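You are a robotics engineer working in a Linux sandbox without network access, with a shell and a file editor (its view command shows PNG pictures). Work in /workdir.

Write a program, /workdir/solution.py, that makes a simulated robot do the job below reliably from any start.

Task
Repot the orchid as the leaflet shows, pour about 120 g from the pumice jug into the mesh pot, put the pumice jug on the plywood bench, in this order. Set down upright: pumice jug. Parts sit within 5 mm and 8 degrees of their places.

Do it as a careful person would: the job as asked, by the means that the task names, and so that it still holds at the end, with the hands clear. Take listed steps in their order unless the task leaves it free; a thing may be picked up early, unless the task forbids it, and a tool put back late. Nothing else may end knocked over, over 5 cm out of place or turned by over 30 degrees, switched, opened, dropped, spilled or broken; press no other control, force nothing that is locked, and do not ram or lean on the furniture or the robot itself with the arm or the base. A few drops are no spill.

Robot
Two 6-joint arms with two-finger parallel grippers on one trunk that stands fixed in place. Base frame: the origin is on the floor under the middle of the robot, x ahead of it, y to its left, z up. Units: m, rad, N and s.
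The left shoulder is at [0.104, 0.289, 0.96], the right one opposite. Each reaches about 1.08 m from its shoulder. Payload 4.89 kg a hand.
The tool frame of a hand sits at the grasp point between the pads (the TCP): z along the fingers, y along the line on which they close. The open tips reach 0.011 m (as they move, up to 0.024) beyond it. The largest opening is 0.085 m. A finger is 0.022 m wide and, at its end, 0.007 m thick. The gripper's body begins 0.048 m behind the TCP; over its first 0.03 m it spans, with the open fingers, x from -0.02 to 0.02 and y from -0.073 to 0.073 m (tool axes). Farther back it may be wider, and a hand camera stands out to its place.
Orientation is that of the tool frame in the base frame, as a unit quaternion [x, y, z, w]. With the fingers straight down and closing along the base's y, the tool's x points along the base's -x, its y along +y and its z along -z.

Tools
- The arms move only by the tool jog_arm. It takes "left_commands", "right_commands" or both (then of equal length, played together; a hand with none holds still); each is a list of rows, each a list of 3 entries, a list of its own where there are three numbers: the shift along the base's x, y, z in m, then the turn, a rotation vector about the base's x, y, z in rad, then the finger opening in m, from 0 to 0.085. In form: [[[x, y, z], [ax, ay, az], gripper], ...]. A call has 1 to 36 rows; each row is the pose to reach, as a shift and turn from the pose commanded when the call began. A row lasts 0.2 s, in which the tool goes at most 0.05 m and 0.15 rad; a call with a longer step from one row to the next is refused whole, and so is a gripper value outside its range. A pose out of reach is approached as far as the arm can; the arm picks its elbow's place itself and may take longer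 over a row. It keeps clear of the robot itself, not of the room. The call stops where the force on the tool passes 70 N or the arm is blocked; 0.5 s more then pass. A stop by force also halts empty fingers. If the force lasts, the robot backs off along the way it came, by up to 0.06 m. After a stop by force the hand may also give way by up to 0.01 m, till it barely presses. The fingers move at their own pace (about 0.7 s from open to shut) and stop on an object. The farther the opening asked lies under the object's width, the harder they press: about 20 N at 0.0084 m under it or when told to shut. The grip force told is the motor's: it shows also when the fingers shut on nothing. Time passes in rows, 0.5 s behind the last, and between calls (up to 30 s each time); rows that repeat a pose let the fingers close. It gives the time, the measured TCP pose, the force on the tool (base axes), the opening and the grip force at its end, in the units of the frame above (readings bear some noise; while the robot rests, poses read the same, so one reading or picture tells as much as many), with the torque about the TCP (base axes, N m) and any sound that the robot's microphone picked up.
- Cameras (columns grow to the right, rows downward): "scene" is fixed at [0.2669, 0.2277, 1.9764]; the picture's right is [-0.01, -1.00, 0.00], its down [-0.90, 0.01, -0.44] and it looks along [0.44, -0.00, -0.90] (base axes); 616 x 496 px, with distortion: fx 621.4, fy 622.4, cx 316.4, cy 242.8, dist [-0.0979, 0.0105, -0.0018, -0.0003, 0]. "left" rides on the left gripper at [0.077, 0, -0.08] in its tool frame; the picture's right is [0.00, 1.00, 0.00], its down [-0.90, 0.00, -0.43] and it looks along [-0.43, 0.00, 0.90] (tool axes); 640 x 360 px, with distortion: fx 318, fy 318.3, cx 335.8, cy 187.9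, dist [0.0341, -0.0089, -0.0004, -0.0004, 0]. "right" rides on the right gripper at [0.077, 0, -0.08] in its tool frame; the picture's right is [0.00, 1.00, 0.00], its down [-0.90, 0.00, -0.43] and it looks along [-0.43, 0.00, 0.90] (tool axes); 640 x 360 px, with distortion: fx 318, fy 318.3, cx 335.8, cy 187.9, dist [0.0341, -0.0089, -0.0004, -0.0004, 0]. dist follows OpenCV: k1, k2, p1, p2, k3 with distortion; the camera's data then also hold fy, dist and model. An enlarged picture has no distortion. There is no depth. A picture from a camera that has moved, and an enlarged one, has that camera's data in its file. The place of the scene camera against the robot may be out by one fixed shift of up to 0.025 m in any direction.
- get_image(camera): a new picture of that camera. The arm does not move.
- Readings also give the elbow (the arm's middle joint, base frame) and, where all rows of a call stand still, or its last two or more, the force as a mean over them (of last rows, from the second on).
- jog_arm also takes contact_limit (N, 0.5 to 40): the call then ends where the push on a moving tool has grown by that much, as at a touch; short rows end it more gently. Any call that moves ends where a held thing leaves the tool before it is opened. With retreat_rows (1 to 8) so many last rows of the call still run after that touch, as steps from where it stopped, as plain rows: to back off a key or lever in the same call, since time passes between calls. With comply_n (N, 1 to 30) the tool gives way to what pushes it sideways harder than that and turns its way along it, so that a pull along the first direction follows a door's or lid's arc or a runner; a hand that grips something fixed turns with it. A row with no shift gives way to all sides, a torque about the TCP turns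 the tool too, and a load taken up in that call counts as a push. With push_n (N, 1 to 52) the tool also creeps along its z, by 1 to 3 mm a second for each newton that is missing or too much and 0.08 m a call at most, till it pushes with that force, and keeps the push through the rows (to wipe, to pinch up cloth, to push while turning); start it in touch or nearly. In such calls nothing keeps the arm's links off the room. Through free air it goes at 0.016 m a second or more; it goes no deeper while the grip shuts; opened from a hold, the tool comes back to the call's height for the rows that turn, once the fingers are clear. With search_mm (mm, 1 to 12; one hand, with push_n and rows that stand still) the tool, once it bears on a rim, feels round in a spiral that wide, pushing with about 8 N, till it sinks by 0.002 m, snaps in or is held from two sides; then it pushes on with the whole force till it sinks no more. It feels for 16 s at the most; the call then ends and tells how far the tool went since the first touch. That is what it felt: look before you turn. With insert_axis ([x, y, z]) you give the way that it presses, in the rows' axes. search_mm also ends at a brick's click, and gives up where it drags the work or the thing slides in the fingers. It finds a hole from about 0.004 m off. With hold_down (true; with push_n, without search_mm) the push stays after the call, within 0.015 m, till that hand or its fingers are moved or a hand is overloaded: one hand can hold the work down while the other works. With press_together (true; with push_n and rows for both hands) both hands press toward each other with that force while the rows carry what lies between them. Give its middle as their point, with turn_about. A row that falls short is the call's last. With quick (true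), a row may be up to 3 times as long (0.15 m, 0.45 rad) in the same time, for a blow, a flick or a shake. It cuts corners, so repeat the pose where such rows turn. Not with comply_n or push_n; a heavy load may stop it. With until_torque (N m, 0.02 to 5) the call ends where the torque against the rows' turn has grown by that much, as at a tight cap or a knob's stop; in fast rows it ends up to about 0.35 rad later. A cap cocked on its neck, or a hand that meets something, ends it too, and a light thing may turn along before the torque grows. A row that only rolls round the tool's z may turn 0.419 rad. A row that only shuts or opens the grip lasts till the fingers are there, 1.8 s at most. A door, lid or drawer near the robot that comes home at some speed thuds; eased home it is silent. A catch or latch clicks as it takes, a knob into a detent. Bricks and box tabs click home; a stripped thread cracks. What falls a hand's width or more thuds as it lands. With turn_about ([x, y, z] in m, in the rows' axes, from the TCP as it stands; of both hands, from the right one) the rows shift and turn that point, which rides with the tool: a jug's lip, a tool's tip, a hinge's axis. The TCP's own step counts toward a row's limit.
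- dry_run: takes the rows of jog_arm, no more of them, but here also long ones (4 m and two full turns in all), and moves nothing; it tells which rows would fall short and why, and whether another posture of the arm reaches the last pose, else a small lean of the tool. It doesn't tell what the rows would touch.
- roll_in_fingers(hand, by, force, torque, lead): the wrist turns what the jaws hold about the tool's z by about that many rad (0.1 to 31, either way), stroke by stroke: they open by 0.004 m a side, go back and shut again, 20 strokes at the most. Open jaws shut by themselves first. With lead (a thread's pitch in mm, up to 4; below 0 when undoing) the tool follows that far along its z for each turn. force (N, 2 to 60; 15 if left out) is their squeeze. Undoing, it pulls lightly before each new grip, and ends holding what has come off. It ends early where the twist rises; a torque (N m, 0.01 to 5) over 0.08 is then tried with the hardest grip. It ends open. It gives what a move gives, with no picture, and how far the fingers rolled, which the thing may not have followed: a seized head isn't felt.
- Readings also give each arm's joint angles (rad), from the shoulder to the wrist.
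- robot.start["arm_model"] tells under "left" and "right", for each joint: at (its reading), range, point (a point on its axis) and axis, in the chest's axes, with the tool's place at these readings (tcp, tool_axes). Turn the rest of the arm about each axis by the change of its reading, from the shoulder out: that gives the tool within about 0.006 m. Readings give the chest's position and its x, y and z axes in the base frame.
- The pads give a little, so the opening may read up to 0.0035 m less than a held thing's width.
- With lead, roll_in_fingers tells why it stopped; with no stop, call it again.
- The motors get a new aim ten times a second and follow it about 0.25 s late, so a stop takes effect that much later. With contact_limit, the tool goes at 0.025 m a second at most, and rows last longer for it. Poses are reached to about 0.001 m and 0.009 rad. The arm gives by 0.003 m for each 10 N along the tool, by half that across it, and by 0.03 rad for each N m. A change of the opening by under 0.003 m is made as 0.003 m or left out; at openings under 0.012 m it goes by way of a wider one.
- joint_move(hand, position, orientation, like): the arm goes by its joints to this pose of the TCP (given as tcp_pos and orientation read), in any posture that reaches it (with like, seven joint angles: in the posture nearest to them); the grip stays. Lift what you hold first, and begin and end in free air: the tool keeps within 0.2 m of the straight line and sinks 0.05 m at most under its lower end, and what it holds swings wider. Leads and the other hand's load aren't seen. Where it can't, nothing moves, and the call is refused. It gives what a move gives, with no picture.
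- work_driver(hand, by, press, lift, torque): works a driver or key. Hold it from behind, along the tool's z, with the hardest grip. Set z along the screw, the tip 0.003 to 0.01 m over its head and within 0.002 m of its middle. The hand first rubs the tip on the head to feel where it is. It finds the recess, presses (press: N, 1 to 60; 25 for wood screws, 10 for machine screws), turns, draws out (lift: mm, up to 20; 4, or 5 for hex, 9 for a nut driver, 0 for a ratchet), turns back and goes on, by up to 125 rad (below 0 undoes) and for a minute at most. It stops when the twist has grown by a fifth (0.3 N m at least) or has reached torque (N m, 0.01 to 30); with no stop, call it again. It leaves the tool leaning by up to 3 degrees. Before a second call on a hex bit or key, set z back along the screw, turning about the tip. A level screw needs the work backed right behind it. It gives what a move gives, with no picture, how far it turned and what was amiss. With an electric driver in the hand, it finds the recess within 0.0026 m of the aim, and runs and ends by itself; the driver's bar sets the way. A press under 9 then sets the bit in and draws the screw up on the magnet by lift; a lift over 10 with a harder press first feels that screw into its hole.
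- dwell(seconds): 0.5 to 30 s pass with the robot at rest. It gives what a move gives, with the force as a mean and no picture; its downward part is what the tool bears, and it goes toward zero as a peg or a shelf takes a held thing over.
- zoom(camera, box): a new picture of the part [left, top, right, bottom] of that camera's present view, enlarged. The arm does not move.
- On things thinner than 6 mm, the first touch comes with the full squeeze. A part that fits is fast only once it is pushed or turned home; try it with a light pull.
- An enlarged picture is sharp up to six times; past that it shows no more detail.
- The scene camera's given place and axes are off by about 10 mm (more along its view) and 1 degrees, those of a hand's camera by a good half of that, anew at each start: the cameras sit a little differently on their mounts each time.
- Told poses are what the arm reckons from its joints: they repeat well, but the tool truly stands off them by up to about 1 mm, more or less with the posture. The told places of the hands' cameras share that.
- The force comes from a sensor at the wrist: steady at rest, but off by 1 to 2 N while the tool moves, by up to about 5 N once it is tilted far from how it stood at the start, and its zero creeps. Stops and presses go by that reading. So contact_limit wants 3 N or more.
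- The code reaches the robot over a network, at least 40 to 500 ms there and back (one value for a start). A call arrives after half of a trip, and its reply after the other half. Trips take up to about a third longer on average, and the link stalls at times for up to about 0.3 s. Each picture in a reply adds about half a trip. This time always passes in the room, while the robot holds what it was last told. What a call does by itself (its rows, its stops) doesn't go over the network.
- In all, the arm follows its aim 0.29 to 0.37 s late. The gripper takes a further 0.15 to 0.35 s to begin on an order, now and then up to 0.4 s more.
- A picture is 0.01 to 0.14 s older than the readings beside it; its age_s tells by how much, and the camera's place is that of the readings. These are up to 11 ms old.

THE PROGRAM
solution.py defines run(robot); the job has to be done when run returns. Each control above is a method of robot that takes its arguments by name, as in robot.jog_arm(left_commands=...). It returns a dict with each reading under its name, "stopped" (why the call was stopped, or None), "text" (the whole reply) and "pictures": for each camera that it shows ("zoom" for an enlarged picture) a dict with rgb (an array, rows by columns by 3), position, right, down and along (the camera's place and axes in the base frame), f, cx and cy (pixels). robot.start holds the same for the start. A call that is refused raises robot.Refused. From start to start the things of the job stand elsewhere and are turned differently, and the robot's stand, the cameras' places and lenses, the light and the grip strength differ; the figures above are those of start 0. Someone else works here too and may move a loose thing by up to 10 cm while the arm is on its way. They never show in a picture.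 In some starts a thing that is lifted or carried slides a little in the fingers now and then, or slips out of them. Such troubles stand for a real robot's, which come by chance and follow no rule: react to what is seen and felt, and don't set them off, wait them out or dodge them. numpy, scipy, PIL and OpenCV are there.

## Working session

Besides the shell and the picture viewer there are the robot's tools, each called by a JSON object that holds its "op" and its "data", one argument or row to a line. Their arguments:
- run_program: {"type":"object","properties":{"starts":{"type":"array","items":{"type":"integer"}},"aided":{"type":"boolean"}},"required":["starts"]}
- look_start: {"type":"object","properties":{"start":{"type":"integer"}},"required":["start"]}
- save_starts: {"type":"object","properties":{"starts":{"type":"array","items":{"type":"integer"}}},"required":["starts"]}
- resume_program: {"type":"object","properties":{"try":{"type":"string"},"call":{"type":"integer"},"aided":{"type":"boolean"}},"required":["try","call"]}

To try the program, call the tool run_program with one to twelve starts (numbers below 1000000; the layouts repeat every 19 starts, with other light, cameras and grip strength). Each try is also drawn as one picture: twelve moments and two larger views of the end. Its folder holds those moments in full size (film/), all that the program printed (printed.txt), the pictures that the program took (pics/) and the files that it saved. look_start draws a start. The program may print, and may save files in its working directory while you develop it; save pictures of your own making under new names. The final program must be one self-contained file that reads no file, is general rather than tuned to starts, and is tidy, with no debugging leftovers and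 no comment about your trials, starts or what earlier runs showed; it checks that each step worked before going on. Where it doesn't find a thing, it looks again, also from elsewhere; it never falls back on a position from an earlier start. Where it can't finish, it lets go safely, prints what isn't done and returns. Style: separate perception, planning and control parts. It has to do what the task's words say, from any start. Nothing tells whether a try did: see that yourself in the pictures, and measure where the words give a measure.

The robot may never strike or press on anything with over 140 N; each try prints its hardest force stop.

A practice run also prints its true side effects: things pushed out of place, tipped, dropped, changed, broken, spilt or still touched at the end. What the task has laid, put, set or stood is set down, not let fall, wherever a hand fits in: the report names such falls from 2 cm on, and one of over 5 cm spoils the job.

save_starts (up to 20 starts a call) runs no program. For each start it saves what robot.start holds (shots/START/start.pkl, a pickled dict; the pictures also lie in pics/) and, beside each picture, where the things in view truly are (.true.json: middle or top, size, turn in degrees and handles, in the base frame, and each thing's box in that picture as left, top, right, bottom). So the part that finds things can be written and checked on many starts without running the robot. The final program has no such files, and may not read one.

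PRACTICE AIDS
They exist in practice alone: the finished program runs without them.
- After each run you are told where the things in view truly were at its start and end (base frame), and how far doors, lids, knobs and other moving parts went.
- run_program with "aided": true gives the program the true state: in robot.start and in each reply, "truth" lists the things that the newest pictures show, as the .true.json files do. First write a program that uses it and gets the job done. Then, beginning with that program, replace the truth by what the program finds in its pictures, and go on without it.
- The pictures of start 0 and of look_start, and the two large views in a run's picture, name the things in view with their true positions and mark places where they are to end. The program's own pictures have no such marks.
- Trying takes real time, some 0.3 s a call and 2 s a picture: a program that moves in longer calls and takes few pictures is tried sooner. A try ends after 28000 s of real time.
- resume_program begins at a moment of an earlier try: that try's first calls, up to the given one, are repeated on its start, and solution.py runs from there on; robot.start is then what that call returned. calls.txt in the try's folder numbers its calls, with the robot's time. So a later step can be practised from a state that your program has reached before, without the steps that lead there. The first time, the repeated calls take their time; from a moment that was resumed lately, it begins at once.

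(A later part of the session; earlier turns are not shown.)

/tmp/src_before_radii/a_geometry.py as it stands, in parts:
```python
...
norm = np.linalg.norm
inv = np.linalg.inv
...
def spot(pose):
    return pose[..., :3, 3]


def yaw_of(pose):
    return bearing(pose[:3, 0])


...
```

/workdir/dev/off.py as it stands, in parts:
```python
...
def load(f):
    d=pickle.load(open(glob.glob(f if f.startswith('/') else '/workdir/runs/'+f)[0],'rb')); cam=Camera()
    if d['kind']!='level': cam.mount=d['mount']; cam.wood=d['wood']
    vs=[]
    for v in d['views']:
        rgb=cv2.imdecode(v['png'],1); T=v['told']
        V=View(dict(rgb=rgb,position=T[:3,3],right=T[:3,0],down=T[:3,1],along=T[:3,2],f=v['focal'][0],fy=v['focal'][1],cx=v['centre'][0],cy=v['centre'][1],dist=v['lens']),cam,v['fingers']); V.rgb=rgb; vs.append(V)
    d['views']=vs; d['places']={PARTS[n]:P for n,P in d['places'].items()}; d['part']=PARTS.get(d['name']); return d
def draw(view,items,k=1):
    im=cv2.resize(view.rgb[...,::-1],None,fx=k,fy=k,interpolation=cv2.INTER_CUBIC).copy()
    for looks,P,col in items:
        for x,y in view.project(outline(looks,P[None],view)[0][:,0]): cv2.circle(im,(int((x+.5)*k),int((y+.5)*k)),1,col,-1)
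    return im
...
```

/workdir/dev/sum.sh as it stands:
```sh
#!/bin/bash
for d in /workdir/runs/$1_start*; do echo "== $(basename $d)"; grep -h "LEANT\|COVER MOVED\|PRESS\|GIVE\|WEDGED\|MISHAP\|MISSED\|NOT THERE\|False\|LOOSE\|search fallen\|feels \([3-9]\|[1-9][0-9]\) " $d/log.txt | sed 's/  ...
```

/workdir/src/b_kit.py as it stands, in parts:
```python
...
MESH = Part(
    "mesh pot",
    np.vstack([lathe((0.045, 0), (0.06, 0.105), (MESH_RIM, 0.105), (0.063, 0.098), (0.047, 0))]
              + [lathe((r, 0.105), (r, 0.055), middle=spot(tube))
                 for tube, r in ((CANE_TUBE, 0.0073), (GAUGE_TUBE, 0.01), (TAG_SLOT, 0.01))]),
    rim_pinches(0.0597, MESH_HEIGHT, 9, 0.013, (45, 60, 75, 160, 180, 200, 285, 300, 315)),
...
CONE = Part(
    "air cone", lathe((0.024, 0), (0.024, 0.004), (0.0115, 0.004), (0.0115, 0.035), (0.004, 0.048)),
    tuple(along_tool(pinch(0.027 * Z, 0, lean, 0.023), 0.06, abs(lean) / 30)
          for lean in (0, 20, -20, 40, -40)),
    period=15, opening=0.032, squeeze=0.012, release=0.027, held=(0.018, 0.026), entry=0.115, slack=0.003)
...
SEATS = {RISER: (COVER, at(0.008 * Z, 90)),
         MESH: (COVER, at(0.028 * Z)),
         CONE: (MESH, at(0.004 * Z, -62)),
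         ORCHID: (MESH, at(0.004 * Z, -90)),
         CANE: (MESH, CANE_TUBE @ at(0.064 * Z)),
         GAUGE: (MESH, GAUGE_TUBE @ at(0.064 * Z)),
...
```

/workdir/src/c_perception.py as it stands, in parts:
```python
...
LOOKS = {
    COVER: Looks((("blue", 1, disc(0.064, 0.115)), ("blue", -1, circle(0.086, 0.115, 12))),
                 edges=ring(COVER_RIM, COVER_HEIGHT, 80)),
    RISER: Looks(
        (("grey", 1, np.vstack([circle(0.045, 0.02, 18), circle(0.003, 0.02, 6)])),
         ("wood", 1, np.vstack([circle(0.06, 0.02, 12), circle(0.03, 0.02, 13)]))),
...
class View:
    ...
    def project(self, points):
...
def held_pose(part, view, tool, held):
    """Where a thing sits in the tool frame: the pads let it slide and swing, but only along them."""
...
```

{"op": "run_program", "data": {
  "starts": [266,268,271,273,274,275]
}}

```text
start 266: the program ran to its end; ended at 1030 s after 346 calls; force stops 0; side effects: none; picture: runs/078_start266/film.png
truly, at the start (base frame, m): pot riser middle [0.803, 0.106, 0.75], turned -85.0 degrees; mesh pot middle [1.034, -0.022, 0.793], turned -64.0 degrees; air cone middle [0.72, 0.225, 0.764], turned -78.0 degrees; potbound orchid middle [0.818, 0.441, 0.869], turned -89.0 degrees; green cane middle [0.738, 0.448, 0.846], turned -90.0 degrees; water level gauge middle [0.735, 0.401, 0.791], turned -90.0 degrees; yellow name tag middle [0.736, 0.351, 0.791], turned -90.0 degrees; pumice jug middle [0.76, -0.043, 0.803], turned 111.0 degrees; plywood bench top [0.96, -0.079, 0.74], turned -90.0 degrees
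truly, at the end (base frame, m): mesh pot middle [0.881, 0.261, 0.821], turned -92.0 degrees; potbound orchid middle [0.884, 0.267, 0.902], turned -91.0 degrees; green cane middle [0.931, 0.26, 0.932], turned -97.0 degrees; water level gauge middle [0.859, 0.221, 0.877], turned -91.0 degrees; yellow name tag middle [0.862, 0.303, 0.887], turned -154.0 degrees; pumice jug middle [0.684, -0.055, 0.803], turned 163.0 degrees; plywood bench top [0.96, -0.079, 0.74], turned -90.0 degrees; yellow riser middle [0.75, -0.31, 0.792], turned -90.0 degrees; pressure gauge middle [0.75, -0.362, 0.771], turned -90.0 degrees
Done; about 120 g were poured.

start 268: the program ran to its end; ended at 949 s after 316 calls; force stops 0; side effects: none; picture: runs/078_start268/film.png
truly, at the start (base frame, m): pot riser middle [0.613, 0.027, 0.75], turned -88.0 degrees; mesh pot middle [0.849, -0.107, 0.793], turned -166.0 degrees; air cone middle [0.916, 0.288, 0.764], turned 63.0 degrees; potbound orchid middle [0.735, 0.388, 0.869], turned -103.0 degrees; green cane middle [0.638, 0.348, 0.846], turned -90.0 degrees; water level gauge middle [0.635, 0.301, 0.791], turned -90.0 degrees; yellow name tag middle [0.636, 0.251, 0.791], turned -90.0 degrees; pumice jug middle [0.636, -0.101, 0.803], turned 180.0 degrees; plywood bench top [0.86, -0.179, 0.74], turned -90.0 degrees
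truly, at the end (base frame, m): mesh pot middle [0.779, 0.161, 0.821], turned -92.0 degrees; potbound orchid middle [0.781, 0.164, 0.902], turned -91.0 degrees; green cane middle [0.826, 0.158, 0.932], turned -98.0 degrees; water level gauge middle [0.757, 0.121, 0.877], turned -91.0 degrees; yellow name tag middle [0.759, 0.203, 0.887], turned -154.0 degrees; pumice jug middle [0.613, -0.064, 0.803], turned 160.0 degrees; plywood bench top [0.86, -0.179, 0.74], turned -90.0 degrees; blue riser middle [0.65, -0.358, 0.799], turned -90.0 degrees; green riser middle [0.65, -0.306, 0.807], turned -90.0 degrees; red riser middle [0.65, -0.254, 0.784], turned -90.0 degrees
Done; about 120 g were poured.

start 271: the program ran to its end; ended at 930 s after 285 calls; force stops 0; side effects: none; picture: runs/078_start271/film.png
truly, at the start (base frame, m): pot riser middle [0.55, -0.034, 0.75], turned 100.0 degrees; mesh pot middle [0.784, -0.008, 0.793], turned -177.0 degrees; air cone middle [0.647, 0.148, 0.764], turned -56.0 degrees; potbound orchid middle [0.736, 0.339, 0.869], turned -72.0 degrees; green cane middle [0.638, 0.348, 0.846], turned -90.0 degrees; water level gauge middle [0.635, 0.301, 0.791], turned -90.0 degrees; yellow name tag middle [0.636, 0.251, 0.791], turned -90.0 degrees; pumice jug middle [0.735, -0.147, 0.803], turned 6.0 degrees; plywood bench top [0.86, -0.179, 0.74], turned -90.0 degrees
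truly, at the end (base frame, m): mesh pot middle [0.782, 0.162, 0.821], turned -90.0 degrees; potbound orchid middle [0.785, 0.166, 0.902], turned -90.0 degrees; green cane middle [0.832, 0.16, 0.932], turned -96.0 degrees; water level gauge middle [0.761, 0.121, 0.877], turned -90.0 degrees; yellow name tag middle [0.76, 0.203, 0.887], turned -153.0 degrees; pumice jug middle [0.613, -0.091, 0.803], turned 156.0 degrees; plywood bench top [0.86, -0.179, 0.74], turned -90.0 degrees; blue riser middle [0.65, -0.358, 0.799], turned -90.0 degrees; yellow riser middle [0.65, -0.41, 0.792], turned -90.0 degrees; green riser middle [0.65, -0.306, 0.807], turned -90.0 degrees; red riser middle [0.65, -0.254, 0.784], turned -90.0 degrees
Done; about 118 g were poured.

start 273: the program ran to its end; ended at 927 s after 296 calls; force stops 0; side effects: none; picture: runs/078_start273/film.png
truly, at the start (base frame, m): pot riser middle [0.528, 0.074, 0.75], turned -95.0 degrees; mesh pot middle [0.685, -0.109, 0.793], turned -75.0 degrees; air cone middle [0.626, 0.027, 0.764], turned -89.0 degrees; potbound orchid middle [0.733, 0.371, 0.869], turned -122.0 degrees; green cane middle [0.538, 0.348, 0.846], turned -90.0 degrees; water level gauge middle [0.535, 0.301, 0.791], turned -90.0 degrees; yellow name tag middle [0.536, 0.251, 0.791], turned -90.0 degrees; pumice jug middle [0.454, -0.132, 0.803], turned -119.0 degrees; plywood bench top [0.76, -0.179, 0.74], turned -90.0 degrees; green riser middle [0.55, -0.306, 0.807], turned -90.0 degrees; red riser middle [0.55, -0.254, 0.784], turned -90.0 degrees; blue riser middle [0.55, -0.358, 0.799], turned -90.0 degrees; glazed cover pot middle [0.68, 0.161, 0.798], turned -90.0 degrees; yellow riser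 middle [0.55, -0.41, 0.792], turned -90.0 degrees; outgrown clear pot middle [0.731, 0.368, 0.776], turned -122.0 degrees; yellow mist nozzle middle [0.68, -0.244, 0.755], turned -90.0 degrees
truly, at the end (base frame, m): mesh pot middle [0.682, 0.162, 0.821], turned -92.0 degrees; potbound orchid middle [0.683, 0.166, 0.902], turned -93.0 degrees; green cane middle [0.729, 0.16, 0.932], turned -96.0 degrees; water level gauge middle [0.66, 0.123, 0.877], turned -91.0 degrees; yellow name tag middle [0.662, 0.205, 0.887], turned -154.0 degrees; pumice jug middle [0.496, -0.115, 0.803], turned 127.0 degrees; plywood bench top [0.76, -0.179, 0.74], turned -90.0 degrees; blue riser middle [0.55, -0.358, 0.799], turned -90.0 degrees; yellow riser middle [0.55, -0.41, 0.792], turned -90.0 degrees; green riser middle [0.55, -0.306, 0.807], turned -90.0 degrees; pressure gauge middle [0.55, -0.462, 0.771], turned -90.0 degrees; red riser middle [0.55, -0.254, 0.784], turned -90.0 degrees; glazed cover pot middle [0.68, 0.161, 0.798], turned -90.0 degrees
Done; about 120 g were poured.

start 274: the program ran to its end; ended at 1932 s after 543 calls; force stops 0; side effects: none; picture: runs/078_start274/film.png
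truly, at the start (base frame, m): pot riser middle [0.501, 0.01, 0.75], turned -35.0 degrees; mesh pot middle [0.708, -0.066, 0.793], turned 175.0 degrees; air cone middle [0.483, 0.226, 0.764], turned -15.0 degrees; potbound orchid middle [0.763, 0.454, 0.869], turned -80.0 degrees; green cane middle [0.538, 0.398, 0.846], turned -90.0 degrees; water level gauge middle [0.535, 0.351, 0.791], turned -90.0 degrees; yellow name tag middle [0.536, 0.301, 0.791], turned -90.0 degrees; pumice jug middle [0.694, 0.069, 0.803], turned -1.0 degrees; plywood bench top [0.76, -0.129, 0.74], turned -90.0 degrees; glazed cover pot middle [0.68, 0.211, 0.798], turned -90.0 degrees
truly, at the end (base frame, m): mesh pot middle [0.679, 0.215, 0.821], turned -91.0 degrees; potbound orchid middle [0.682, 0.22, 0.902], turned -92.0 degrees; green cane middle [0.725, 0.214, 0.932], turned -97.0 degrees; water level gauge middle [0.656, 0.176, 0.877], turned -72.0 degrees; yellow name tag middle [0.477, 0.002, 0.741], turned -126.0 degrees; pumice jug middle [0.694, 0.069, 0.803], turned -1.0 degrees; plywood bench top [0.76, -0.129, 0.74], turned -90.0 degrees; yellow riser middle [0.55, -0.36, 0.792], turned -90.0 degrees; blue riser middle [0.55, -0.308, 0.799], turned -90.0 degrees; pressure gauge middle [0.55, -0.412, 0.771], turned -90.0 degrees; green riser middle [0.55, -0.256, 0.807], turned -90.0 degrees; nozzle strainer middle [0.55, -0.489, 0.759], turned -90.0 degrees; glazed cover pot middle [0.68, 0.215, 0.798], turned -90.0 degrees
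While placing the orchid: the mesh pot does not sit in its place.
While placing the orchid: the mesh pot does not sit in its place.
While placing the name tag: the name tag does not go into its place.
While placing the name tag: the arm did not get through (stopped in row 5 (left hand): the held thing left the tool; the commanded pose is now the measured one).
While placing the name tag: the fingers met something on their way to the name tag.
While placing the name tag: the name tag is not in the hand.
Not done: placing the name tag, pouring the pumice, setting the jug down

start 275: the program ran to its end; ended at 910 s after 286 calls; force stops 0; side effects: none; picture: runs/078_start275/film.png
truly, at the start (base frame, m): pot riser middle [0.504, 0.096, 0.75], turned -126.0 degrees; mesh pot middle [0.7, -0.133, 0.793], turned 71.0 degrees; air cone middle [0.461, 0.234, 0.764], turned 88.0 degrees; potbound orchid middle [0.724, 0.372, 0.869], turned -97.0 degrees; green cane middle [0.538, 0.348, 0.846], turned -90.0 degrees; water level gauge middle [0.535, 0.301, 0.791], turned -90.0 degrees; yellow name tag middle [0.536, 0.251, 0.791], turned -90.0 degrees; pumice jug middle [0.511, -0.156, 0.803], turned 167.0 degrees; plywood bench top [0.76, -0.179, 0.74], turned -90.0 degrees; green riser middle [0.55, -0.306, 0.807], turned -90.0 degrees; red riser middle [0.55, -0.254, 0.784], turned -90.0 degrees; blue riser middle [0.55, -0.358, 0.799], turned -90.0 degrees; yellow mist nozzle middle [0.68, -0.244, 0.755], turned -90.0 degrees
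truly, at the end (base frame, m): mesh pot middle [0.681, 0.161, 0.821], turned -90.0 degrees; potbound orchid middle [0.684, 0.165, 0.902], turned -91.0 degrees; green cane middle [0.73, 0.158, 0.932], turned -97.0 degrees; water level gauge middle [0.659, 0.12, 0.877], turned -75.0 degrees; yellow name tag middle [0.659, 0.205, 0.887], turned -152.0 degrees; pumice jug middle [0.498, -0.115, 0.803], turned 129.0 degrees; plywood bench top [0.76, -0.179, 0.74], turned -90.0 degrees; blue riser middle [0.55, -0.358, 0.799], turned -90.0 degrees; yellow riser middle [0.55, -0.41, 0.792], turned -90.0 degrees; green riser middle [0.55, -0.306, 0.807], turned -90.0 degrees; red riser middle [0.55, -0.254, 0.784], turned -90.0 degrees
While placing the riser: the riser is not in the hand.
Done; about 117 g were poured.
```

```bash
cd /workdir; dev/sum.sh 078 4; cut -c1-175 runs/078_start274/log.txt | sed -n '9,200p' | sed 's/  */ /g'
```

```text
== 078_start266
 250 look mesh pot [880.5 262.8 767.9] yaw 31.9 tilt 0.0 su 0.85 0.85 0.86 SEAT [0.8 2.4 0.2] 31.9 5.74 False
0.0 T9 68.0 T5 87.5 T3 98.2 T2 104.9 T2 119.6 
== 078_start268
0.0 T8 89.3 T3 99.6 T2 99.6 108.5 T1 119.5 
== 078_start271
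 223 NOT THERE mesh pot [785.6 -7.3 739.1] yaw -86.8 tilt 0.0 0.25
0.0 T7 114.1 T1 111.8 T1 118.0 
== 078_start273
0.0 T9 99.3 T2 107.2 T2 120.5 
== 078_start274
 433 look mesh pot [684.3 215.0 768.1] yaw 1.8 tilt 0.1 su 0.81 0.82 0.82 SEAT [ 3.3 0.9 -0.6] 1.8 0.99 False
 477 look mesh pot [684.0 214.4 767.9] yaw 1.9 tilt 0.1 su 0.84 0.85 0.84 SEAT [ 3. 0.3 -0.8] 1.9 0.93 False
 518 look mesh pot [682.3 219.5 767.9] yaw 4.6 tilt 0.1 su 0.52 0.80 0.80 SEAT [ 1.3 5.4 -0.8] 4.6 1.88 False
 561 look mesh pot [681.4 221.0 767.9] yaw 6.1 tilt 0.1 su 0.57 0.79 0.82 SEAT [ 0.5 6.9 -0.8] 6.1 2.39 False

== 078_start275
 176 MISHAP the riser is not in the hand w 0.0 [515.5 112.2 798.2] yaw 54.3 tilt 167.1 stopped in row 6 (left hand): the held
0.0 T7 94.6 T3 117.2 
 131 mount [-0.7 -4.9 -5.5] [ 1. -3.1 -2.4] edges [420. 592. 740.7] cover [681.0 214.1 740.7] yaw 0.0 tilt 0.0
 146 align [ 0.3 9.7 -4.5] [ 0.3 3.6 -10.2] 0.95 0.68 0.92 0.95 0.69 0.92
 161 look cover pot [681.7 212.9 739.6] yaw 0.0 tilt 0.0 su 0.84
 166 look riser [502.5 12.4 739.3] yaw 24.8 tilt 0.0 su 0.83
 188 took riser w 0.0029 F 34.7 tool [520.2 20.3 804.5] yaw 24.9 tilt 166.9
 192 held riser [-0.1 -1.1 0.9] ang 0.6 su 0.85
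 203 lowered riser feels 2 [ 0.2 -0.1 -2. ] tilt 0
 221 look cover pot [681.6 213.8 739.6] yaw 0.0 tilt 0.0 su 0.85
 224 look riser [680.5 215.9 747.5] yaw 30.4 tilt 0.0 su 0.86 0.67 0.67 SEAT [ 1.7 0.5 -1.2] 0.4 0.43 True
 228 look cover pot [681.2 213.8 739.8] yaw 0.0 tilt 0.0 su 0.90
 233 look mesh pot [709.3 -63.7 739.5] yaw -94.7 tilt 0.0 su 0.82
 249 took mesh pot w 0.0044 F 36.4 tool [734.6 -7.3 885.6] yaw 155.3 tilt 171.2
 259 held mesh pot [1.3 2.7 0.5] ang 2.1 su 0.87
 268 lowered mesh pot feels 2 [-0.4 0.2 -0.5] tilt 0
 281 look mesh pot [681.2 215.0 767.7] yaw 0.7 tilt 0.0 su 0.83 0.82 0.81 SEAT [ 0.2 0.8 -1. ] 0.7 0.38 True
 295 look air cone [484.2 228.0 741.2] yaw 14.0 tilt 0.0 su 0.84
 319 took air cone w 0.0224 F 36.2 tool [484.3 227.6 821.2] yaw -61.3 tilt 179.9
 324 held air cone [-0.7 1.5 -3.5] ang 0.9 su 0.71
 333 lowered air cone feels 2 [ 0.3 -0.3 -1.7] tilt 0
 354 look air cone [684.1 214.7 774.8] yaw 12.6 tilt 0.3 su 0.76 0.75 0.77 0.72 SEAT [-0.1 0.6 3.1] -1.4 0.64 True
 371 look orchid [764.7 451.2 741.5] yaw -80.0 tilt 0.2 su 0.77
 388 took orchid w 0.0268 F 39.5 tool [766.3 436.5 1046.0] yaw 99.8 tilt 179.7
 392 held orchid [ 0.4 2.7 -3. ] ang 1.3 su 0.67
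 402 lowered orchid feels 2 [0. 0.1 3.2] tilt 0
 427 look orchid [686.1 215.3 773.0] yaw -89.3 tilt 0.3 su 0.85 0.85 0.85 0.67 SEAT [0.1 2. 0.6] -0.9 0.42 True
 433 look mesh pot [684.3 215.0 768.1] yaw 1.8 tilt 0.1 su 0.81 0.82 0.82 SEAT [ 3.3 0.9 -0.6] 1.8 0.99 False
 454 took mesh pot w 0.0055 F 37.7 tool [621.8 203.1 888.1] yaw -73.1 tilt 148.7
 456 held mesh pot [-1.3 4.4 3. ] ang 2.0 su 0.63
 462 lowered mesh pot feels 2 [-0.2 -0.2 1.4] tilt 0
 477 look mesh pot [684.0 214.4 767.9] yaw 1.9 tilt 0.1 su 0.84 0.85 0.84 SEAT [ 3. 0.3 -0.8] 1.9 0.93 False
 496 took mesh pot w 0.0055 F 38.4 tool [621.9 202.5 887.6] yaw 107.0 tilt 148.8
 498 held mesh pot [ 0.7 -4.2 1.8] ang 2.7 su 0.66
 504 lowered mesh pot feels 2 [-0.1 -0.6 0.3] tilt 0
 518 look mesh pot [682.3 219.5 767.9] yaw 4.6 tilt 0.1 su 0.52 0.80 0.80 SEAT [ 1.3 5.4 -0.8] 4.6 1.88 False
 539 took mesh pot w 0.0055 F 37.8 tool [621.3 205.4 887.5] yaw 109.6 tilt 148.7
 541 held mesh pot [ 2.4 -6.2 1.7] ang 3.9 su 0.72
 547 lowered mesh pot feels 2 [ 0.3 0.6 -0.5] tilt 0
 561 look mesh pot [681.4 221.0 767.9] yaw 6.1 tilt 0.1 su 0.57 0.79 0.82 SEAT [ 0.5 6.9 -0.8] 6.1 2.39 False
 586 took mesh pot w 0.0035 F 36.1 tool [726.4 178.6 887.6] yaw 41.4 tilt 149.0
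 589 held mesh pot [ 1.7 -1. -1.6] ang 2.9 su 0.70
 595 lowered mesh pot feels 2 [-0.1 0.6 -1.4] tilt 0
 616 look mesh pot [682.6 216.9 767.9] yaw -4.5 tilt 0.1 su 0.76 0.78 0.74 SEAT [ 1.6 2.8 -0.8] -4.5 1.39 False
 634 took mesh pot w 0.0055 F 37.7 tool [619.6 211.6 887.7] yaw 100.3 tilt 148.8
 637 held mesh pot [ 0.6 -3.2 1.6] ang 2.1 su 0.73
 643 lowered mesh pot feels 2 [-0.4 -0.3 0.1] tilt 0
 656 look mesh pot [681.3 220.5 767.9] yaw 5.7 tilt 0.1 su 0.64 0.81 0.81 SEAT [ 0.3 6.4 -0.8] 5.7 2.23 False
 682 took mesh pot w 0.0035 F 35.3 tool [727.2 177.2 887.8] yaw 41.3 tilt 149.1
 685 held mesh pot [ 2.2 -0.9 -1.8] ang 2.5 su 0.64
 691 lowered mesh pot feels 2 [ 0.4 -0.4 -1.6] tilt 0
 696 MISHAP the mesh pot does not sit in its place | w 0.0161 [723.6 159.8 928.4] yaw 37.8 tilt 149.8 None
 719 look orchid [684.5 216.4 773.6] yaw -98.0 tilt 0.6 su 0.58 0.79 0.54 0.65 SEAT [-0.1 0.9 0.6] -3.2 0.41 True
 725 look mesh pot [684.1 216.6 768.2] yaw -4.8 tilt 0.1 su 0.82 0.83 0.81 SEAT [ 3.2 2.4 -0.5] -4.8 1.6 False
 744 took mesh pot w 0.0055 F 37.9 tool [620.8 212.3 888.1] yaw 100.3 tilt 148.9
 746 held mesh pot [ 1.5 -5.2 2.5] ang 3.1 su 0.63
 752 lowered mesh pot feels 2 [-1. -0.3 0.5] tilt 0
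 765 look mesh pot [681.3 221.8 767.9] yaw 6.9 tilt 0.0 su 0.78 0.81 0.78 SEAT [ 0.3 7.6 -0.8] 6.9 2.67 False
 789 took mesh pot w 0.0055 F 38.4 tool [737.8 193.2 887.7] yaw -122.9 tilt 148.8
 791 held mesh pot [0.3 2.4 3.1] ang 2.6 su 0.61
 797 lowered mesh pot feels 2 [0.7 0.4 1.4] tilt 0
 813 look mesh pot [682.2 215.2 768.0] yaw -3.2 tilt 0.0 su 0.80 0.80 0.80 SEAT [ 1.3 1.1 -0.7] -3.2 0.89 False
 831 took mesh pot w 0.0055 F 38.2 tool [619.5 208.4 888.0] yaw 101.8 tilt 148.9
 834 held mesh pot [ 1.2 -4.3 1.3] ang 2.4 su 0.71
 839 lowered mesh pot feels 2 [-0. -0.3 -0.2] tilt 0
 853 look mesh pot [680.8 221.0 767.9] yaw 6.4 tilt 0.1 su 0.45 0.82 0.80 SEAT [-0.1 6.8 -0.8] 6.4 2.43 False
 880 took mesh pot w 0.0035 F 35.9 tool [726.4 178.8 888.1] yaw 41.5 tilt 148.9
 882 held mesh pot [ 1.8 -0.6 -1.7] ang 2.4 su 0.72
 888 lowered mesh pot feels 2 [ 0.1 0.3 -2. ] tilt 0
 909 look mesh pot [682.7 216.8 768.0] yaw -4.8 tilt 0.2 su 0.78 0.79 0.66 SEAT [ 1.7 2.7 -0.7] -4.8 1.45 False
 929 took mesh pot w 0.0055 F 38.1 tool [619.8 211.7 888.5] yaw 100.3 tilt 149.0
 931 held mesh pot [ 0.9 -3.2 0.6] ang 1.8 su 0.75
 938 lowered mesh pot feels 2 [-1.1 0.3 -1.2] tilt 1
 952 look mesh pot [681.5 220.4 767.9] yaw 5.1 tilt 0.1 su 0.60 0.79 0.80 SEAT [ 0.5 6.3 -0.8] 5.1 2.1 False
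 978 took mesh pot w 0.0035 F 35.4 tool [727.2 176.4 887.5] yaw 40.1 tilt 149.0
 980 held mesh pot [ 1.2 -1.4 -1.4] ang 3.0 su 0.71
 986 lowered mesh pot feels 2 [ 0.5 -0.6 -1.3] tilt 0
 991 MISHAP the mesh pot does not sit in its place | w 0.0161 [724.5 159.8 929.0] yaw 37.8 tilt 150.3 None
 1014 look orchid [682.3 216.1 773.5] yaw -94.1 tilt 0.4 su 0.75 0.78 0.44 0.65 SEAT [ 0.2 -2.4 0.6] 0.8 0.49 True
 1021 look mesh pot [684.4 216.1 768.0] yaw -5.2 tilt 0.0 su 0.76 0.74 0.76 SEAT [ 3.4 2. -0.7] -5.2 1.64 False
 1046 took mesh pot w 0.0055 F 37.7 tool [739.3 247.2 887.7] yaw -55.2 tilt 148.9
 1048 held mesh pot [-1.7 -2.7 1.7] ang 2.0 su 0.68
 1054 lowered mesh pot feels 2 [ 0. 0.8 -1. ] tilt 0
 1075 look mesh pot [684.1 215.0 768.3] yaw 2.3 tilt 0.0 su 0.79 0.79 0.78 SEAT [ 3.1 0.9 -0.4] 2.3 1.03 False
 1103 took mesh pot w 0.0055 F 38.0 tool [734.7 252.3 888.4] yaw -48.0 tilt 148.7
 1106 held mesh pot [-2.2 -0.3 1.4] ang 2.1 su 0.63
 1112 lowered mesh pot feels 2 [0.8 0.5 0. ] tilt 0
 1134 look mesh pot [683.9 212.8 768.3] yaw 2.5 tilt 0.0 su 0.80 0.80 0.82 SEAT [ 2.9 -1.4 -0.4] 2.5 1.07 False
 1149 near mesh pot [681.9 212.3 768.2] yaw 2.9 tilt 0.0 0.52
 1158 took mesh pot w 0.0055 F 37.9 tool [736.9 179.4 888.2] yaw -127.4 tilt 148.6
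 1161 held mesh pot [3.6 4.4 3.8] ang 3.2 su 0.55
 1164 lowered mesh pot feels 1 [-0.5 -0.9 2.6] tilt 0
 1180 look mesh pot [680.4 213.7 768.4] yaw 0.2 tilt 0.0 su 0.81 0.80 0.80 SEAT [-0.5 -0.5 -0.3] 0.2 0.19 True
 1194 look cane [535.7 403.0 746.4] yaw 6.0 tilt 2.0 su 0.93
 1210 took cane w 0.0068 F 39.4 tool [540.0 398.5 990.3] yaw -173.8 tilt 178.0
 1224 lowered cane feels 2 [-0.6 -0.1 -0.4] tilt 0
 1251 look cane [727.2 216.0 833.9] yaw 4.0 tilt 2.5 su 0.85 0.86 0.86 0.69 SEAT [-0.3 1.3 1.4] 3.3 0.7 True
 1272 look gauge [536.4 353.0 746.4] yaw 0.0 tilt 0.0 su 0.94
 1272 GIVE 0.01 gauge
 1295 took gauge w 0.0121 F 23.8 tool [521.7 353.5 884.0] yaw 180.0 tilt 155.0
 1309 lowered gauge feels 2 [-0. 0.5 0.2] tilt 0
 1325 look gauge [660.7 176.2 833.3] yaw -0.1 tilt 0.8 su 0.84 0.86 0.83 0.73 SEAT [0.6 0.9 0.3] -0.6 0.13 True
 1338 look name tag [536.7 303.4 745.4] yaw 178.7 tilt 0.7 su 0.97
 1338 GIVE 0.004 name tag
 1358 took name tag w 0.002 F 33.2 tool [537.5 282.3 880.4] yaw -91.4 tilt 145.1
 1371 lowered name tag feels 2 [ 0.1 0.7 49.9] tilt 0
 1371 MISHAP the name tag does not go into its place | w 0.0 [639.8 248.2 983.3] yaw -151.9 tilt 145.3 None
 1388 MISSED name tag [536.7 303.4 745.4] yaw 178.7 tilt 0.7 su 0.24 0.51 0.38
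 1399 MISSED name tag [536.7 303.4 745.4] yaw 178.7 tilt 0.7 su 0.16 0.17 0.49
 1442 search name tag [650.8 314.9 747.1] yaw -169.3 tilt 2.7 su 0.37
 1463 MISSED name tag [650.8 314.9 747.1] yaw -169.3 tilt 2.7 su 0.38 0.60 0.48
 1484 search fallen name tag [628.3 294.3 746.0] yaw 134.3 tilt 91.5 su 0.54
 1524 look name tag [628.9 293.5 741.9] yaw -91.4 tilt 89.3 su 0.87
 1572 took name tag w 0.0176 F 23.7 tool [693.8 340.1 811.4] yaw -144.2 tilt 154.7
 1587 MISHAP the arm did not get through (stopped in row 5 (left hand): the held thing left the tool; the commanded pose is now the measured one) | w 0.0103 [483.2 51.1 816.2]
 1636 look name tag [656.7 267.6 834.2] yaw 32.6 tilt 121.0 su 0.97 SEAT [ 9.5 -3.8 -8.8] -85.9 17.44 False
 1658 NOT THERE name tag [656.2 269.8 835.0] yaw 32.7 tilt 121.0 0.32
 1683 MISSED name tag [656.7 267.6 834.2] yaw 32.6 tilt 121.0 su 0.34 SEAT [ 9.5 -3.8 -8.8] -85.9 17.44 False
 1703 look name tag [567.5 366.1 748.4] yaw 0.2 tilt 63.9 su 0.84
 1739 MISHAP the fingers met something on their way to the name tag | w 0.0185 [533.1 267.9 834.1] yaw -74.1 tilt 138.0 None
 1767 MISSED name tag [567.5 366.1 748.4] yaw 0.2 tilt 63.9 su 0.60
 1790 MISSED name tag [567.5 366.1 748.4] yaw 0.2 tilt 63.9 su 0.62
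 1831 search name tag [421.1 308.5 746.6] yaw -62.8 tilt 0.3 su 0.82
 1852 MISSED name tag [421.1 308.5 746.6] yaw -62.8 tilt 0.3 su 0.12 0.15 0.32
 1873 search fallen name tag [574.0 2.2 739.6] yaw 179.7 tilt 90.8 su 0.71
 1898 look name tag [573.4 1.4 741.7] yaw -30.6 tilt 89.7 su 0.99
 1919 MISHAP the name tag is not in the hand | w 0.0117 [520.6 45.9 766.1] yaw 139.8 tilt 144.2 None
```

```bash
cd /workdir; sed -n 211,330p src/d_planning.py; cd dev; cat > t_ms.py <<'E'
from off import *
for r in sorted(glob.glob('/workdir/runs/07[2678]_*')):
    out=[];last=None
    for f in sorted(glob.glob(r+'/d*_look_*')):
        d=pickle.load(open(f,'rb')); P=d['places']; e=inv(P['cover pot']@SEATS[MESH][1])@P['mesh pot']
        if norm(spot(e))>0.02: continue
        if d['name']!='mesh pot' and norm((spot(P[d['name']])-spot(P['cover pot']))[:2])>0.07: continue
        if last is not None: 
            m=(spot(e)-spot(last))*1000; out.append(f"{d['name'][:4]}:{m[0]:+.1f},{m[1]:+.1f},{yaw_of(e)-yaw_of(last):+.1f}")
        last=e
    print(r[-3:],*out[:6])
E
python3 t_ms.py
```

```text
@dataclass
class Transfer:
    """Tool poses for moving a thing: in to the grip, up, down into its place, and away."""
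    part: Part
    held: np.ndarray      # the thing in the tool frame
    goal: np.ndarray
    approach: np.ndarray
    lift: np.ndarray
    entry: np.ndarray
    retreat: np.ndarray

    def undone(self):
        """The transfer that takes the thing back to where it stood."""
        return replace(self, goal=self.lift[0] @ self.held, entry=self.lift[::-1], retreat=self.approach[::-1])

    def regripped(self, held):
        """The transfer for a thing that sits in the hand otherwise than planned."""
        change = self.held @ inv(held)
        return Transfer(self.part, held, self.goal, *(
            path @ change for path in (self.approach, self.lift, self.entry, self.retreat)))


def leaning(poses, moves, axis, angles):
    """Paths on which poses move straight by a vector, while they lean about their own origin."""
    shares = np.linspace(0, 1, 7)
    paths = np.array([turn(axis, angle) for angle in np.interp(shares, (0, 1), angles)])
    paths = paths @ poses[..., None, :, :]
    paths[..., :3, 3] = spot(poses)[..., None, :] + moves[..., None, :] * shares[:, None]
    return paths


def plan_end(space, part, pose, height, opening):
    """For each turn and grasp of a thing at pose: the cost, the hand's way out, and its way up."""
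    turns = np.array([turn(Z, angle) for angle in range(0, 360, part.period)])
    tools = turns[:, None] @ np.array([grasp.tool for grasp in part.grasps])
    backs = np.array([grasp.back for grasp in part.grasps]) @ (pose @ turns)[:, :3, :3].transpose(0, 2, 1)
    axis = toward(bearing(space.arm.base - spot(pose)) + 90)
    itself = Space(space.arm, space.bench, [apply(pose, part.surface)])
    best = np.full(tools.shape[:2], np.inf)
    outs, ups = np.zeros((2, *best.shape, 7, 4, 4))
    for lean in part.leans:
        up = leaning(pose, height * Z, axis, lean) @ tools[:, :, None]
        out = leaning(up[:, :, 0], backs, axis, (0, lean[1] - lean[0]))
        cost = space.price(out, opening) + space.price(up, part.held[1]) + sum(lean) / 8
        able = np.isfinite(cost)
        if able.any():
            cost[able] += np.where(itself.clearance(out[able], opening).min(-1) < -0.004, np.inf, 0)
        better = cost < best
        best[better], outs[better], ups[better] = cost[better], out[better], up[better]
    return best, outs, ups


def plan_transfers(space, part, pose, goals):
    """Yields ways to move a thing to one of the (pose, cost) goals, the cheapest first."""
    taking, approaches, lifts = plan_end(space, part, pose, part.lift, part.opening)
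    taking += [grasp.cost for grasp in part.grasps]
    able = np.flatnonzero(np.isfinite(taking).any(0))
    taken, found = replace(part, grasps=[part.grasps[k] for k in able]), []
    for goal, extra in goals if len(able) else ():
        placing, retreats, entries = plan_end(space, taken, goal, part.entry, part.release)
        for first, (last, column) in product(range(len(taking)), np.argwhere(np.isfinite(placing))):
            k, spin = able[column], (last - first) * part.period
            swing = abs(wrap(yaw_of(goal) + spin - yaw_of(pose)))
            found.append((taking[first, k] + placing[last, column] + extra + swing / 300, first, k,
                          goal @ turn(Z, spin), entries[last, column], retreats[last, column]))
    offered = Counter()
    for cost, first, k, goal, up, out in sorted(found, key=lambda row: row[0]):
        offered[k] += 1
        if np.isfinite(cost) and offered[k] <= 3:
            yield Transfer(part, inv(turn(Z, first * part.period) @ part.grasps[k].tool), goal,
                           approaches[first, k][::-1], lifts[first, k], up[::-1], out)


def load_points(part, held):
    """A sparse cover of a held thing, in the tool frame."""
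    _, first = np.unique(np.round(part.surface / 0.012), axis=0, return_index=True)
    return apply(held, part.surface[first])


def free_places(space, part, cover):
    """Places with room all round on the bench in front of the cover pot, each with a cost for tightness."""
    places = np.array([[space.bench[0] + x, cover[1, 3] + y, space.bench[2]]
                       for x in (0.09, 0.115, 0.14, 0.18, 0.22) for y in np.arange(-0.32, 0.05, 0.03)])
    room = space.tree.query(places + 0.02 * Z)[0] - np.percentile(norm(part.surface[:, :2], axis=1), 75)
    return [(place, 40 * max(0, 0.05 - gap)) for place, gap in zip(places, room) if gap > 0.03]


def bench_goals(space, part, seat, yaws):
    """Goals for standing a thing on the bench, where it is within easy reach."""
    near = np.array([space.bench[0] + 0.15, seat[1, 3] - 0.1, space.bench[2]])
    places = sorted(free_places(space, part, seat), key=lambda pair: pair[1] + 3 * norm(pair[0] - near))
    return [(at(place - part.surface[:, 2].min() * Z, yaw), cost) for place, cost in places[:3]
            for yaw in (yaws if part.period == 360 else yaws[:1])]


def detours(space, part, pose, seat):
    """Goals on the way for a thing that cannot be taken to its seat in one go."""
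    if part == MESH:
        yield [(seat @ turn(Z, angle), abs(angle) / 100) for angle in (30, -30, 60, -60, 100, -100)]
    if part not in RODS:
        yield bench_goals(space, part, seat, yaw_of(pose) + np.array([0, 50, -50]))


def lying_goals(space, part, pose, seat):
    """Goals for laying a fallen thing down in the open, with its top toward the arm."""
    middle, low = apply(pose, part.height / 2 * Z), apply(pose, part.surface)[:, 2].min()
    goals = []
    for (place, cost), aside in product(free_places(space, part, seat), (0, 60, -60)):
        swing = bearing(space.arm.base - place) + aside - bearing(pose[:3, 2])
        goal = at(place + (middle[2] - low) * Z, swing) @ at(-middle) @ pose
        room = space.from_things(apply(goal, part.surface))
        if room > 0.02 and apply(goal, part.surface)[:, 0].min() > space.bench[0] and norm(place - middle) > 0.05:
            goals.append((goal, cost + abs(aside) / 100))
    return sorted(goals, key=lambda pair: pair[1])[:4]


def rescues(space, part, pose, seat, home):
    """Handlings and goals for a fallen thing: upright on the bench or in its hole, or else to a roomier place."""
    if part in RODS:
        upright = [(at(apply(home, 0.015 * Z) - 0.015 * Z, yaw_of(home)), 0)]
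249 air :-0.4,+0.1,-0.4 orch:-0.1,-0.2,+0.1 cane:-0.6,+0.5,+0.1 gaug:+0.2,-0.3,-0.4 name:+0.0,+0.1,+0.2
252 air :+1.2,-1.8,-0.8 orch:-0.4,+0.2,+0.3 cane:-0.6,+0.2,-0.2 gaug:+0.5,-0.1,-0.2 name:-0.4,+0.1,+0.4
254 air :+0.1,-0.5,-0.6 orch:-0.0,-0.2,+0.4 cane:-0.6,-0.2,-0.4 gaug:+0.4,+0.2,+0.1 name:+0.3,-0.1,-0.2
255 air :-0.5,+0.7,-0.1 orch:-0.0,-0.4,+0.1 cane:-0.4,-0.3,+0.1 gaug:+0.3,+0.7,-0.4 name:+0.1,-0.2,+0.2
256 air :+0.6,+0.8,+0.0 orch:+0.6,-0.1,+0.2 cane:-0.5,+0.2,+0.2 gaug:+0.5,-0.1,+0.1 name:-0.1,+0.1,+0.7
257 air :+1.3,-0.3,-0.6 orch:+0.1,-0.3,+0.3 orch:-0.1,+0.1,-0.2 cane:-0.4,-0.4,-1.0 gaug:+0.5,-0.2,-0.4 mesh:+0.1,-0.3,+0.1
248 air :+0.4,+0.5,-0.4 orch:+0.5,-0.3,+0.4 cane:-0.6,+0.3,-0.3 gaug:+0.6,-0.3,+0.1 name:-0.2,+0.1,-0.1
250 mesh:+1.8,+1.8,-1.9 air :+1.2,+0.2,-0.1 orch:+0.0,+0.0,+0.2 cane:-0.6,-0.2,-0.3 gaug:+0.3,+0.3,+0.0 name:-0.3,+0.2,+0.0
251 air :+0.7,+0.2,-0.5 orch:-0.1,-0.1,+0.3 cane:-0.5,+0.1,-0.3 gaug:-0.3,+0.4,-1.0 name:+0.1,-0.0,+0.3
253 air :+0.0,+0.2,-0.6 orch:+0.4,-0.2,+0.4 cane:-0.3,-0.0,+1.0 gaug:+0.7,+0.5,-0.4 name:+0.3,+0.2,-0.0
258 air :-0.2,+0.7,-0.6 air :-3.0,-0.7,+0.2 orch:+0.0,+0.0,+0.0 cane:+0.1,-0.8,-0.4 gaug:+0.5,+0.3,-0.1 name:+0.1,-0.0,+0.3
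259 air :+0.3,+0.7,-0.5 orch:+0.2,-0.1,+0.3 cane:+0.0,-0.7,+0.0 gaug:+0.0,+0.6,-0.6 name:+0.1,-0.0,+0.3
260 air :+1.2,+0.0,-0.3 orch:+0.8,-0.8,+0.3 orch:+0.0,-0.3,-0.0 cane:-0.3,+0.3,-0.5 gaug:+0.1,+0.3,-0.1 name:+0.2,-0.1,-0.0
261 air :-0.5,+0.2,-0.3 orch:+0.1,-0.4,+0.1 cane:-0.2,+0.1,-0.3 gaug:+0.2,-0.2,-0.1 name:+0.1,+0.1,+0.4
262 air :-0.1,+0.0,-0.4 orch:+0.5,+0.0,+0.4 cane:-0.6,-0.2,-0.2 gaug:+0.2,+0.4,-0.1 name:+0.1,+0.2,+0.1
263 air :-1.0,+0.1,-0.1 air :-0.5,+0.3,+0.2 air :-1.7,-0.0,+0.6 air :-0.1,+0.1,+0.1 air :-0.1,-0.2,-0.0 air :-2.2,-0.1,+0.9
264 air :+1.0,+0.2,-0.3 orch:+0.5,-0.0,+0.5 cane:-0.3,+0.1,-0.6 gaug:-0.1,-0.5,+0.5 name:-0.3,+0.0,+0.2
265 air :+0.1,+0.4,-0.4 orch:+0.1,+0.1,+0.2 cane:-0.3,-0.4,+0.0 gaug:+0.5,+0.5,+0.1 name:-0.1,-0.3,-0.1
266 mesh:+0.0,-2.6,-32.7 air :+0.2,+0.6,+0.6 orch:+0.5,-0.4,-0.6 cane:-0.2,-0.7,-0.9 gaug:+0.4,+0.6,-0.1 name:-0.0,-0.3,-0.1
268 air :-0.3,-0.6,+0.0 orch:+0.2,+0.1,-0.2 cane:-0.8,+0.2,-0.3 gaug:+0.2,+0.1,-0.3 name:+0.1,-0.0,+0.1
271 air :+1.3,-0.3,-0.2 orch:+0.6,+0.5,+0.6 cane:-0.9,+0.1,-0.1 gaug:+0.6,+0.6,+0.1 name:+0.1,-0.1,-0.1
273 air :+1.5,-0.5,+0.1 orch:+0.5,+0.6,-0.0 cane:-0.3,+0.3,-0.7 gaug:-0.1,-0.1,-0.2 name:+0.3,+0.1,-0.3
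274 air :+2.5,-0.6,+0.3 orch:+0.4,+1.0,+0.7 mesh:+0.2,-0.4,+0.1 mesh:-0.3,-0.6,+0.1 mesh:-1.7,+5.1,+2.8 mesh:-0.9,+1.5,+1.4
275 air :+0.9,-0.9,-0.4 orch:+0.1,+0.1,-0.1 cane:-0.3,+0.1,-0.4 gaug:+0.2,-0.3,+0.2 name:+0.4,-0.0,-0.1
```

```bash
cd /workdir; grep -n "def held_pose" -A16 src/c_perception.py; sed -n 330,342p src/d_planning.py; for r in runs/07[2678]_*; do echo -n "${r: -3} "; grep -m1 "look air cone" $r/log.txt | awk '{printf "z%s ", $7}'; grep -m1 -A2 "took air cone" $r/log.txt | sed 's/.*took.*yaw/yaw/; s/tilt.*//; s/.*held air cone//; s/.*lowered air cone//' | tr '\n' ' ' | sed 's/  */ /g'; grep -m1 "look air cone.*SEAT" $r/log.txt | sed 's/.*SEAT//'; done
```

```text
420:def held_pose(part, view, tool, held):
421-    """Where a thing sits in the tool frame: the pads let it slide and swing, but only along them."""
422-    up = held[:3, 2] * [1, 0, 1]
423-    pads = rigid(0.015 * Z, np.arctan2(up[0], up[2]) * Y)
424-    play = np.r_[0.0015, 0.0007, 0.004, np.radians([1, 2.5, 1])]
425-    pose, support = fit(bare(LOOKS[part], hidden=-1), [view], tool @ held, play, inv(held) @ pads)
426-    return inv(tool) @ pose, support
427-
428-
429-def hanging_pose(view, tool, held):
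430-    """Where the jug hangs in the tool frame, from a view of its side; its handle lies between the pads."""
431-    pose, support = fit(JUG_SIDE, [view], tool @ held, np.r_[0.005, 0.005, 0.005, np.radians([0, 7, 0])],
432-                        at(HANDLE_CORNER))
433-    seen, eye = inv(tool) @ pose, apply(inv(tool), spot(view.pose))
434-    sight = eye - apply(seen, JUG_HEIGHT / 2 * Z)
435-    return at(-sight * seen[1, 3] / sight[1]) @ seen, support
436-
        upright = [(at(apply(home, 0.015 * Z) - 0.015 * Z, yaw_of(home)), 0)]
    else:
        upright = bench_goals(space, part, seat, range(0, 360, 45))
    for goals in (upright, [(seat, 0)], lying_goals(space, part, pose, seat)):
        yield from product((part, *PICKED_UP.get(part, ())), [goals])


def tipped(pot, tilt, roll):
    """The jug tipped over the gap in front of the orchid, and rolled about its own axis."""
    lip = spot(pot) + [-0.046, -0.004, MESH_HEIGHT + np.interp(tilt, (45, 65, 85), (0.045, 0.028, 0.012))]
    return at(lip) @ turn(Y, tilt) @ at([-JUG_RIM, 0, -JUG_HEIGHT]) @ turn(Z, roll)


249 z739.7] yaw -136.0 [-1.3 1.8 -0.9] ang 0.0 su 0.86 feels 2 [-0.4 -0.1 -0.1]  [-0.9 -1.   3.9] -3.5 0.82 True
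252 z739.8] yaw -141.9 [-1.9 2.2 -3.9] ang 1.2 su 0.79 feels 2 [-0.3 0.1 -2.2]  [ 0.7 -0.2 -0.2] -3.9 0.15 True
254 z739.9] yaw -62.9 [-1.6 1.1 -2.5] ang 0.2 su 0.80 feels 2 [-0.3 -0.1 -1.6]  [1.6 0.3 0. ] 6.6 0.32 True
255 z740.4] yaw 118.6 [ 1.5 -1.5 -2.2] ang 0.6 su 0.84 feels 2 [-0.1 0.5 -1. ]  [-1.4  0.6 -0.2] 0.8 0.3 True
256 z740.3] yaw 115.6 [ 1.1 -1.7 -2.9] ang 0.7 su 0.81 feels 2 [-0.2 -0.1 -2.4]  [-1.5  0.5 -0.4] -5.1 0.33 True
257 z740.2] yaw -60.7 [-1.6 1.7 -2.5] ang 0.5 su 0.67 feels 2 [-0.1 -0.2 -1.1]  [ 1.5  1.1 -0.2] 1.8 0.37 True
248 z740.1] yaw -61.3 [-0.1 1. -2.1] ang 0.5 su 0.82 feels 2 [ 0.2 0.3 -0. ]  [0.6 0.2 0.9] 0.4 0.22 True
250 z740.2] yaw -138.2 [ 1.8 2.1 -1.5] ang 1.7 su 0.76 feels 2 [ 0.1 -0.7 0.6]  [ 1.2  1.4 -0.1] 6.7 0.36 True
251 z740.7] yaw -96.6 [-1.3 0.9 -2.5] ang 0.1 su 0.89 feels 2 [0.4 0.1 1.5]  [-0.2  0.2  0.6] -4.9 0.14 True
253 z741.1] yaw 90.0 [ 0.6 -1.5 -2.4] ang 0.9 su 0.86 feels 2 [-0.2 0.1 0.7]  [-0.1  1.   0.3] 4.7 0.2 True
258 z739.3] yaw -60.7 [-0.7 2.6 -2.8] ang 0.8 su 0.79 feels 3 [-2.3 3.2 -1.9]  [-0.5 -1.3  6.2] 4.4 1.27 False
259 z739.3] yaw 165.1 [-0.1 -1.5 -4.1] ang 1.4 su 0.84 feels 2 [ 0.3 -0. -2.8]  [-1.6  0.4  1.1] 0.4 0.4 True
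260 z740.0] yaw 133.5 [ 0.2 -0.9 -1.2] ang 0.8 su 0.81 feels 2 [-0.1 0.2 0.2]  [-0.5  0.5  1.3] -6.1 0.3 True
261 z739.9] yaw 114.9 [-0.8 -1. -2.2] ang 2.2 su 0.78 feels 2 [-0.1 -0.2 1. ]  [ 1.3 -0.2 -0.7] -7.2 0.3 True
262 z740.8] yaw -150.5 [-0.8 1.4 -2.1] ang 0.6 su 0.89 feels 2 [-0. -0.2 -0.3]  [ 0.1 -0.   1.2] -5.9 0.25 True
263 z740.5] yaw 111.8 [ 1.2 -1.5 -3.4] ang 1.1 su 0.82 feels 2 [-0.6 -0.1 -1.9]  [-1.4 -2.2  8.5] 0.3 1.78 False
264 z739.3] yaw 118.8 [ 1.3 -1.7 -1.7] ang 0.6 su 0.78 feels 2 [-0. 0.6 -0.4]  [0.  0.2 1.6] 0.3 0.32 True
265 z740.8] yaw -56.1 [-0.7 1.9 -4.7] ang 1.4 su 0.93 feels 3 [-1.7 3.2 -2.9]  [-1.2 -0.3  2. ] -5.1 0.48 True
266 z740.5] yaw 119.6 [ 0.4 -1.8 -3.6] ang 0.9 su 0.82 feels 2 [ 0.2 0. -2.3]  [-1.4 -0.2  0.6] 2.2 0.3 True
268 z740.4] yaw -140.3 [-1.7 1.7 -1.3] ang 0.6 su 0.77 feels 2 [-0.2 -0.1 0.9]  [-1.6 -0.3  1.3] 1.9 0.41 True
271 z739.8] yaw 150.1 [ 0.8 -0.4 -1.1] ang 1.2 su 0.87 feels 2 [0.2 0. 0.7]  [-1.1  1.6  2.4] -0.8 0.62 True
273 z740.8] yaw -60.7 [-0.3 1.4 -3.8] ang 0.5 su 0.79 feels 2 [ 0.6 0. -1.6]  [1.1 1.  2. ] 0.1 0.5 True
274 z741.2] yaw -61.3 [-0.7 1.5 -3.5] ang 0.9 su 0.71 feels 2 [ 0.3 -0.3 -1.7]  [-0.1  0.6  3.1] -1.4 0.64 True
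275 z740.5] yaw -61.3 [-1.3 1. -4.4] ang 1.0 su 0.82 feels 2 [-0.3 -0.3 -2.5]  [0.9 0.9 0.7] 4.2 0.29 True
```

```bash
cd /workdir/dev; python3 - <<'E'
import json
d=json.load(open('/workdir/shots/0/pics/000_scene.true.json'))
for t in d['things']:
    if t['name'] in('air cone','mesh pot','yellow name tag'): print(t)
E
cat > t_cone.py <<'E'
from off import *
ims=[]
for r in ('078_start274','078_start275'):
    d=load(r+'/*carried_aircone*'); v=d['views'][0]; P=d['tool']@d['held']; seen,su=held_pose(CONE,v,d['tool'],d['held'])
    im=draw(v,[(LOOKS[CONE],P,(255,255,0)),(LOOKS[CONE],d['tool']@seen,(0,0,255))],1.3)
    c=np.int32(v.project(spot(P)+0.02*Z)*1.3); h=230
    ims.append(im[:468,max(c[0]-h,0):c[0]+h])
d=load('078_start274/*look_aircone*'.replace('*look','d016_look')); v=d['views'][0]; P=d['places'][CONE]
im=draw(v,[(LOOKS[CONE],P,(0,0,255))],1.3); c=np.int32(v.project(spot(P)+0.02*Z)*1.3); ims.append(im[:468,max(c[0]-h,0):c[0]+h])
cv2.imwrite('o.png',np.hstack(ims))
E
python3 t_cone.py
```

```text
{'name': 'mesh pot', 'centre': [1.034, -0.022, 0.793], 'size': [0.126, 0.123, 0.105], 'yaw': -64.0, 'tilt': 0, 'foot_top_z': [0.74, 0.845], 'box': [389, 136, 451, 204]}
{'name': 'air cone', 'centre': [0.72, 0.225, 0.764], 'size': [0.048, 0.048, 0.048], 'yaw': -78.0, 'tilt': 0, 'foot_top_z': [0.74, 0.788], 'box': [295, 305, 318, 327]}
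{'name': 'yellow name tag', 'centre': [0.736, 0.351, 0.791], 'size': [0.018, 0.002, 0.09], 'yaw': -90.0, 'tilt': 1, 'foot_top_z': [0.746, 0.836], 'box': [237, 291, 250, 304]}
```

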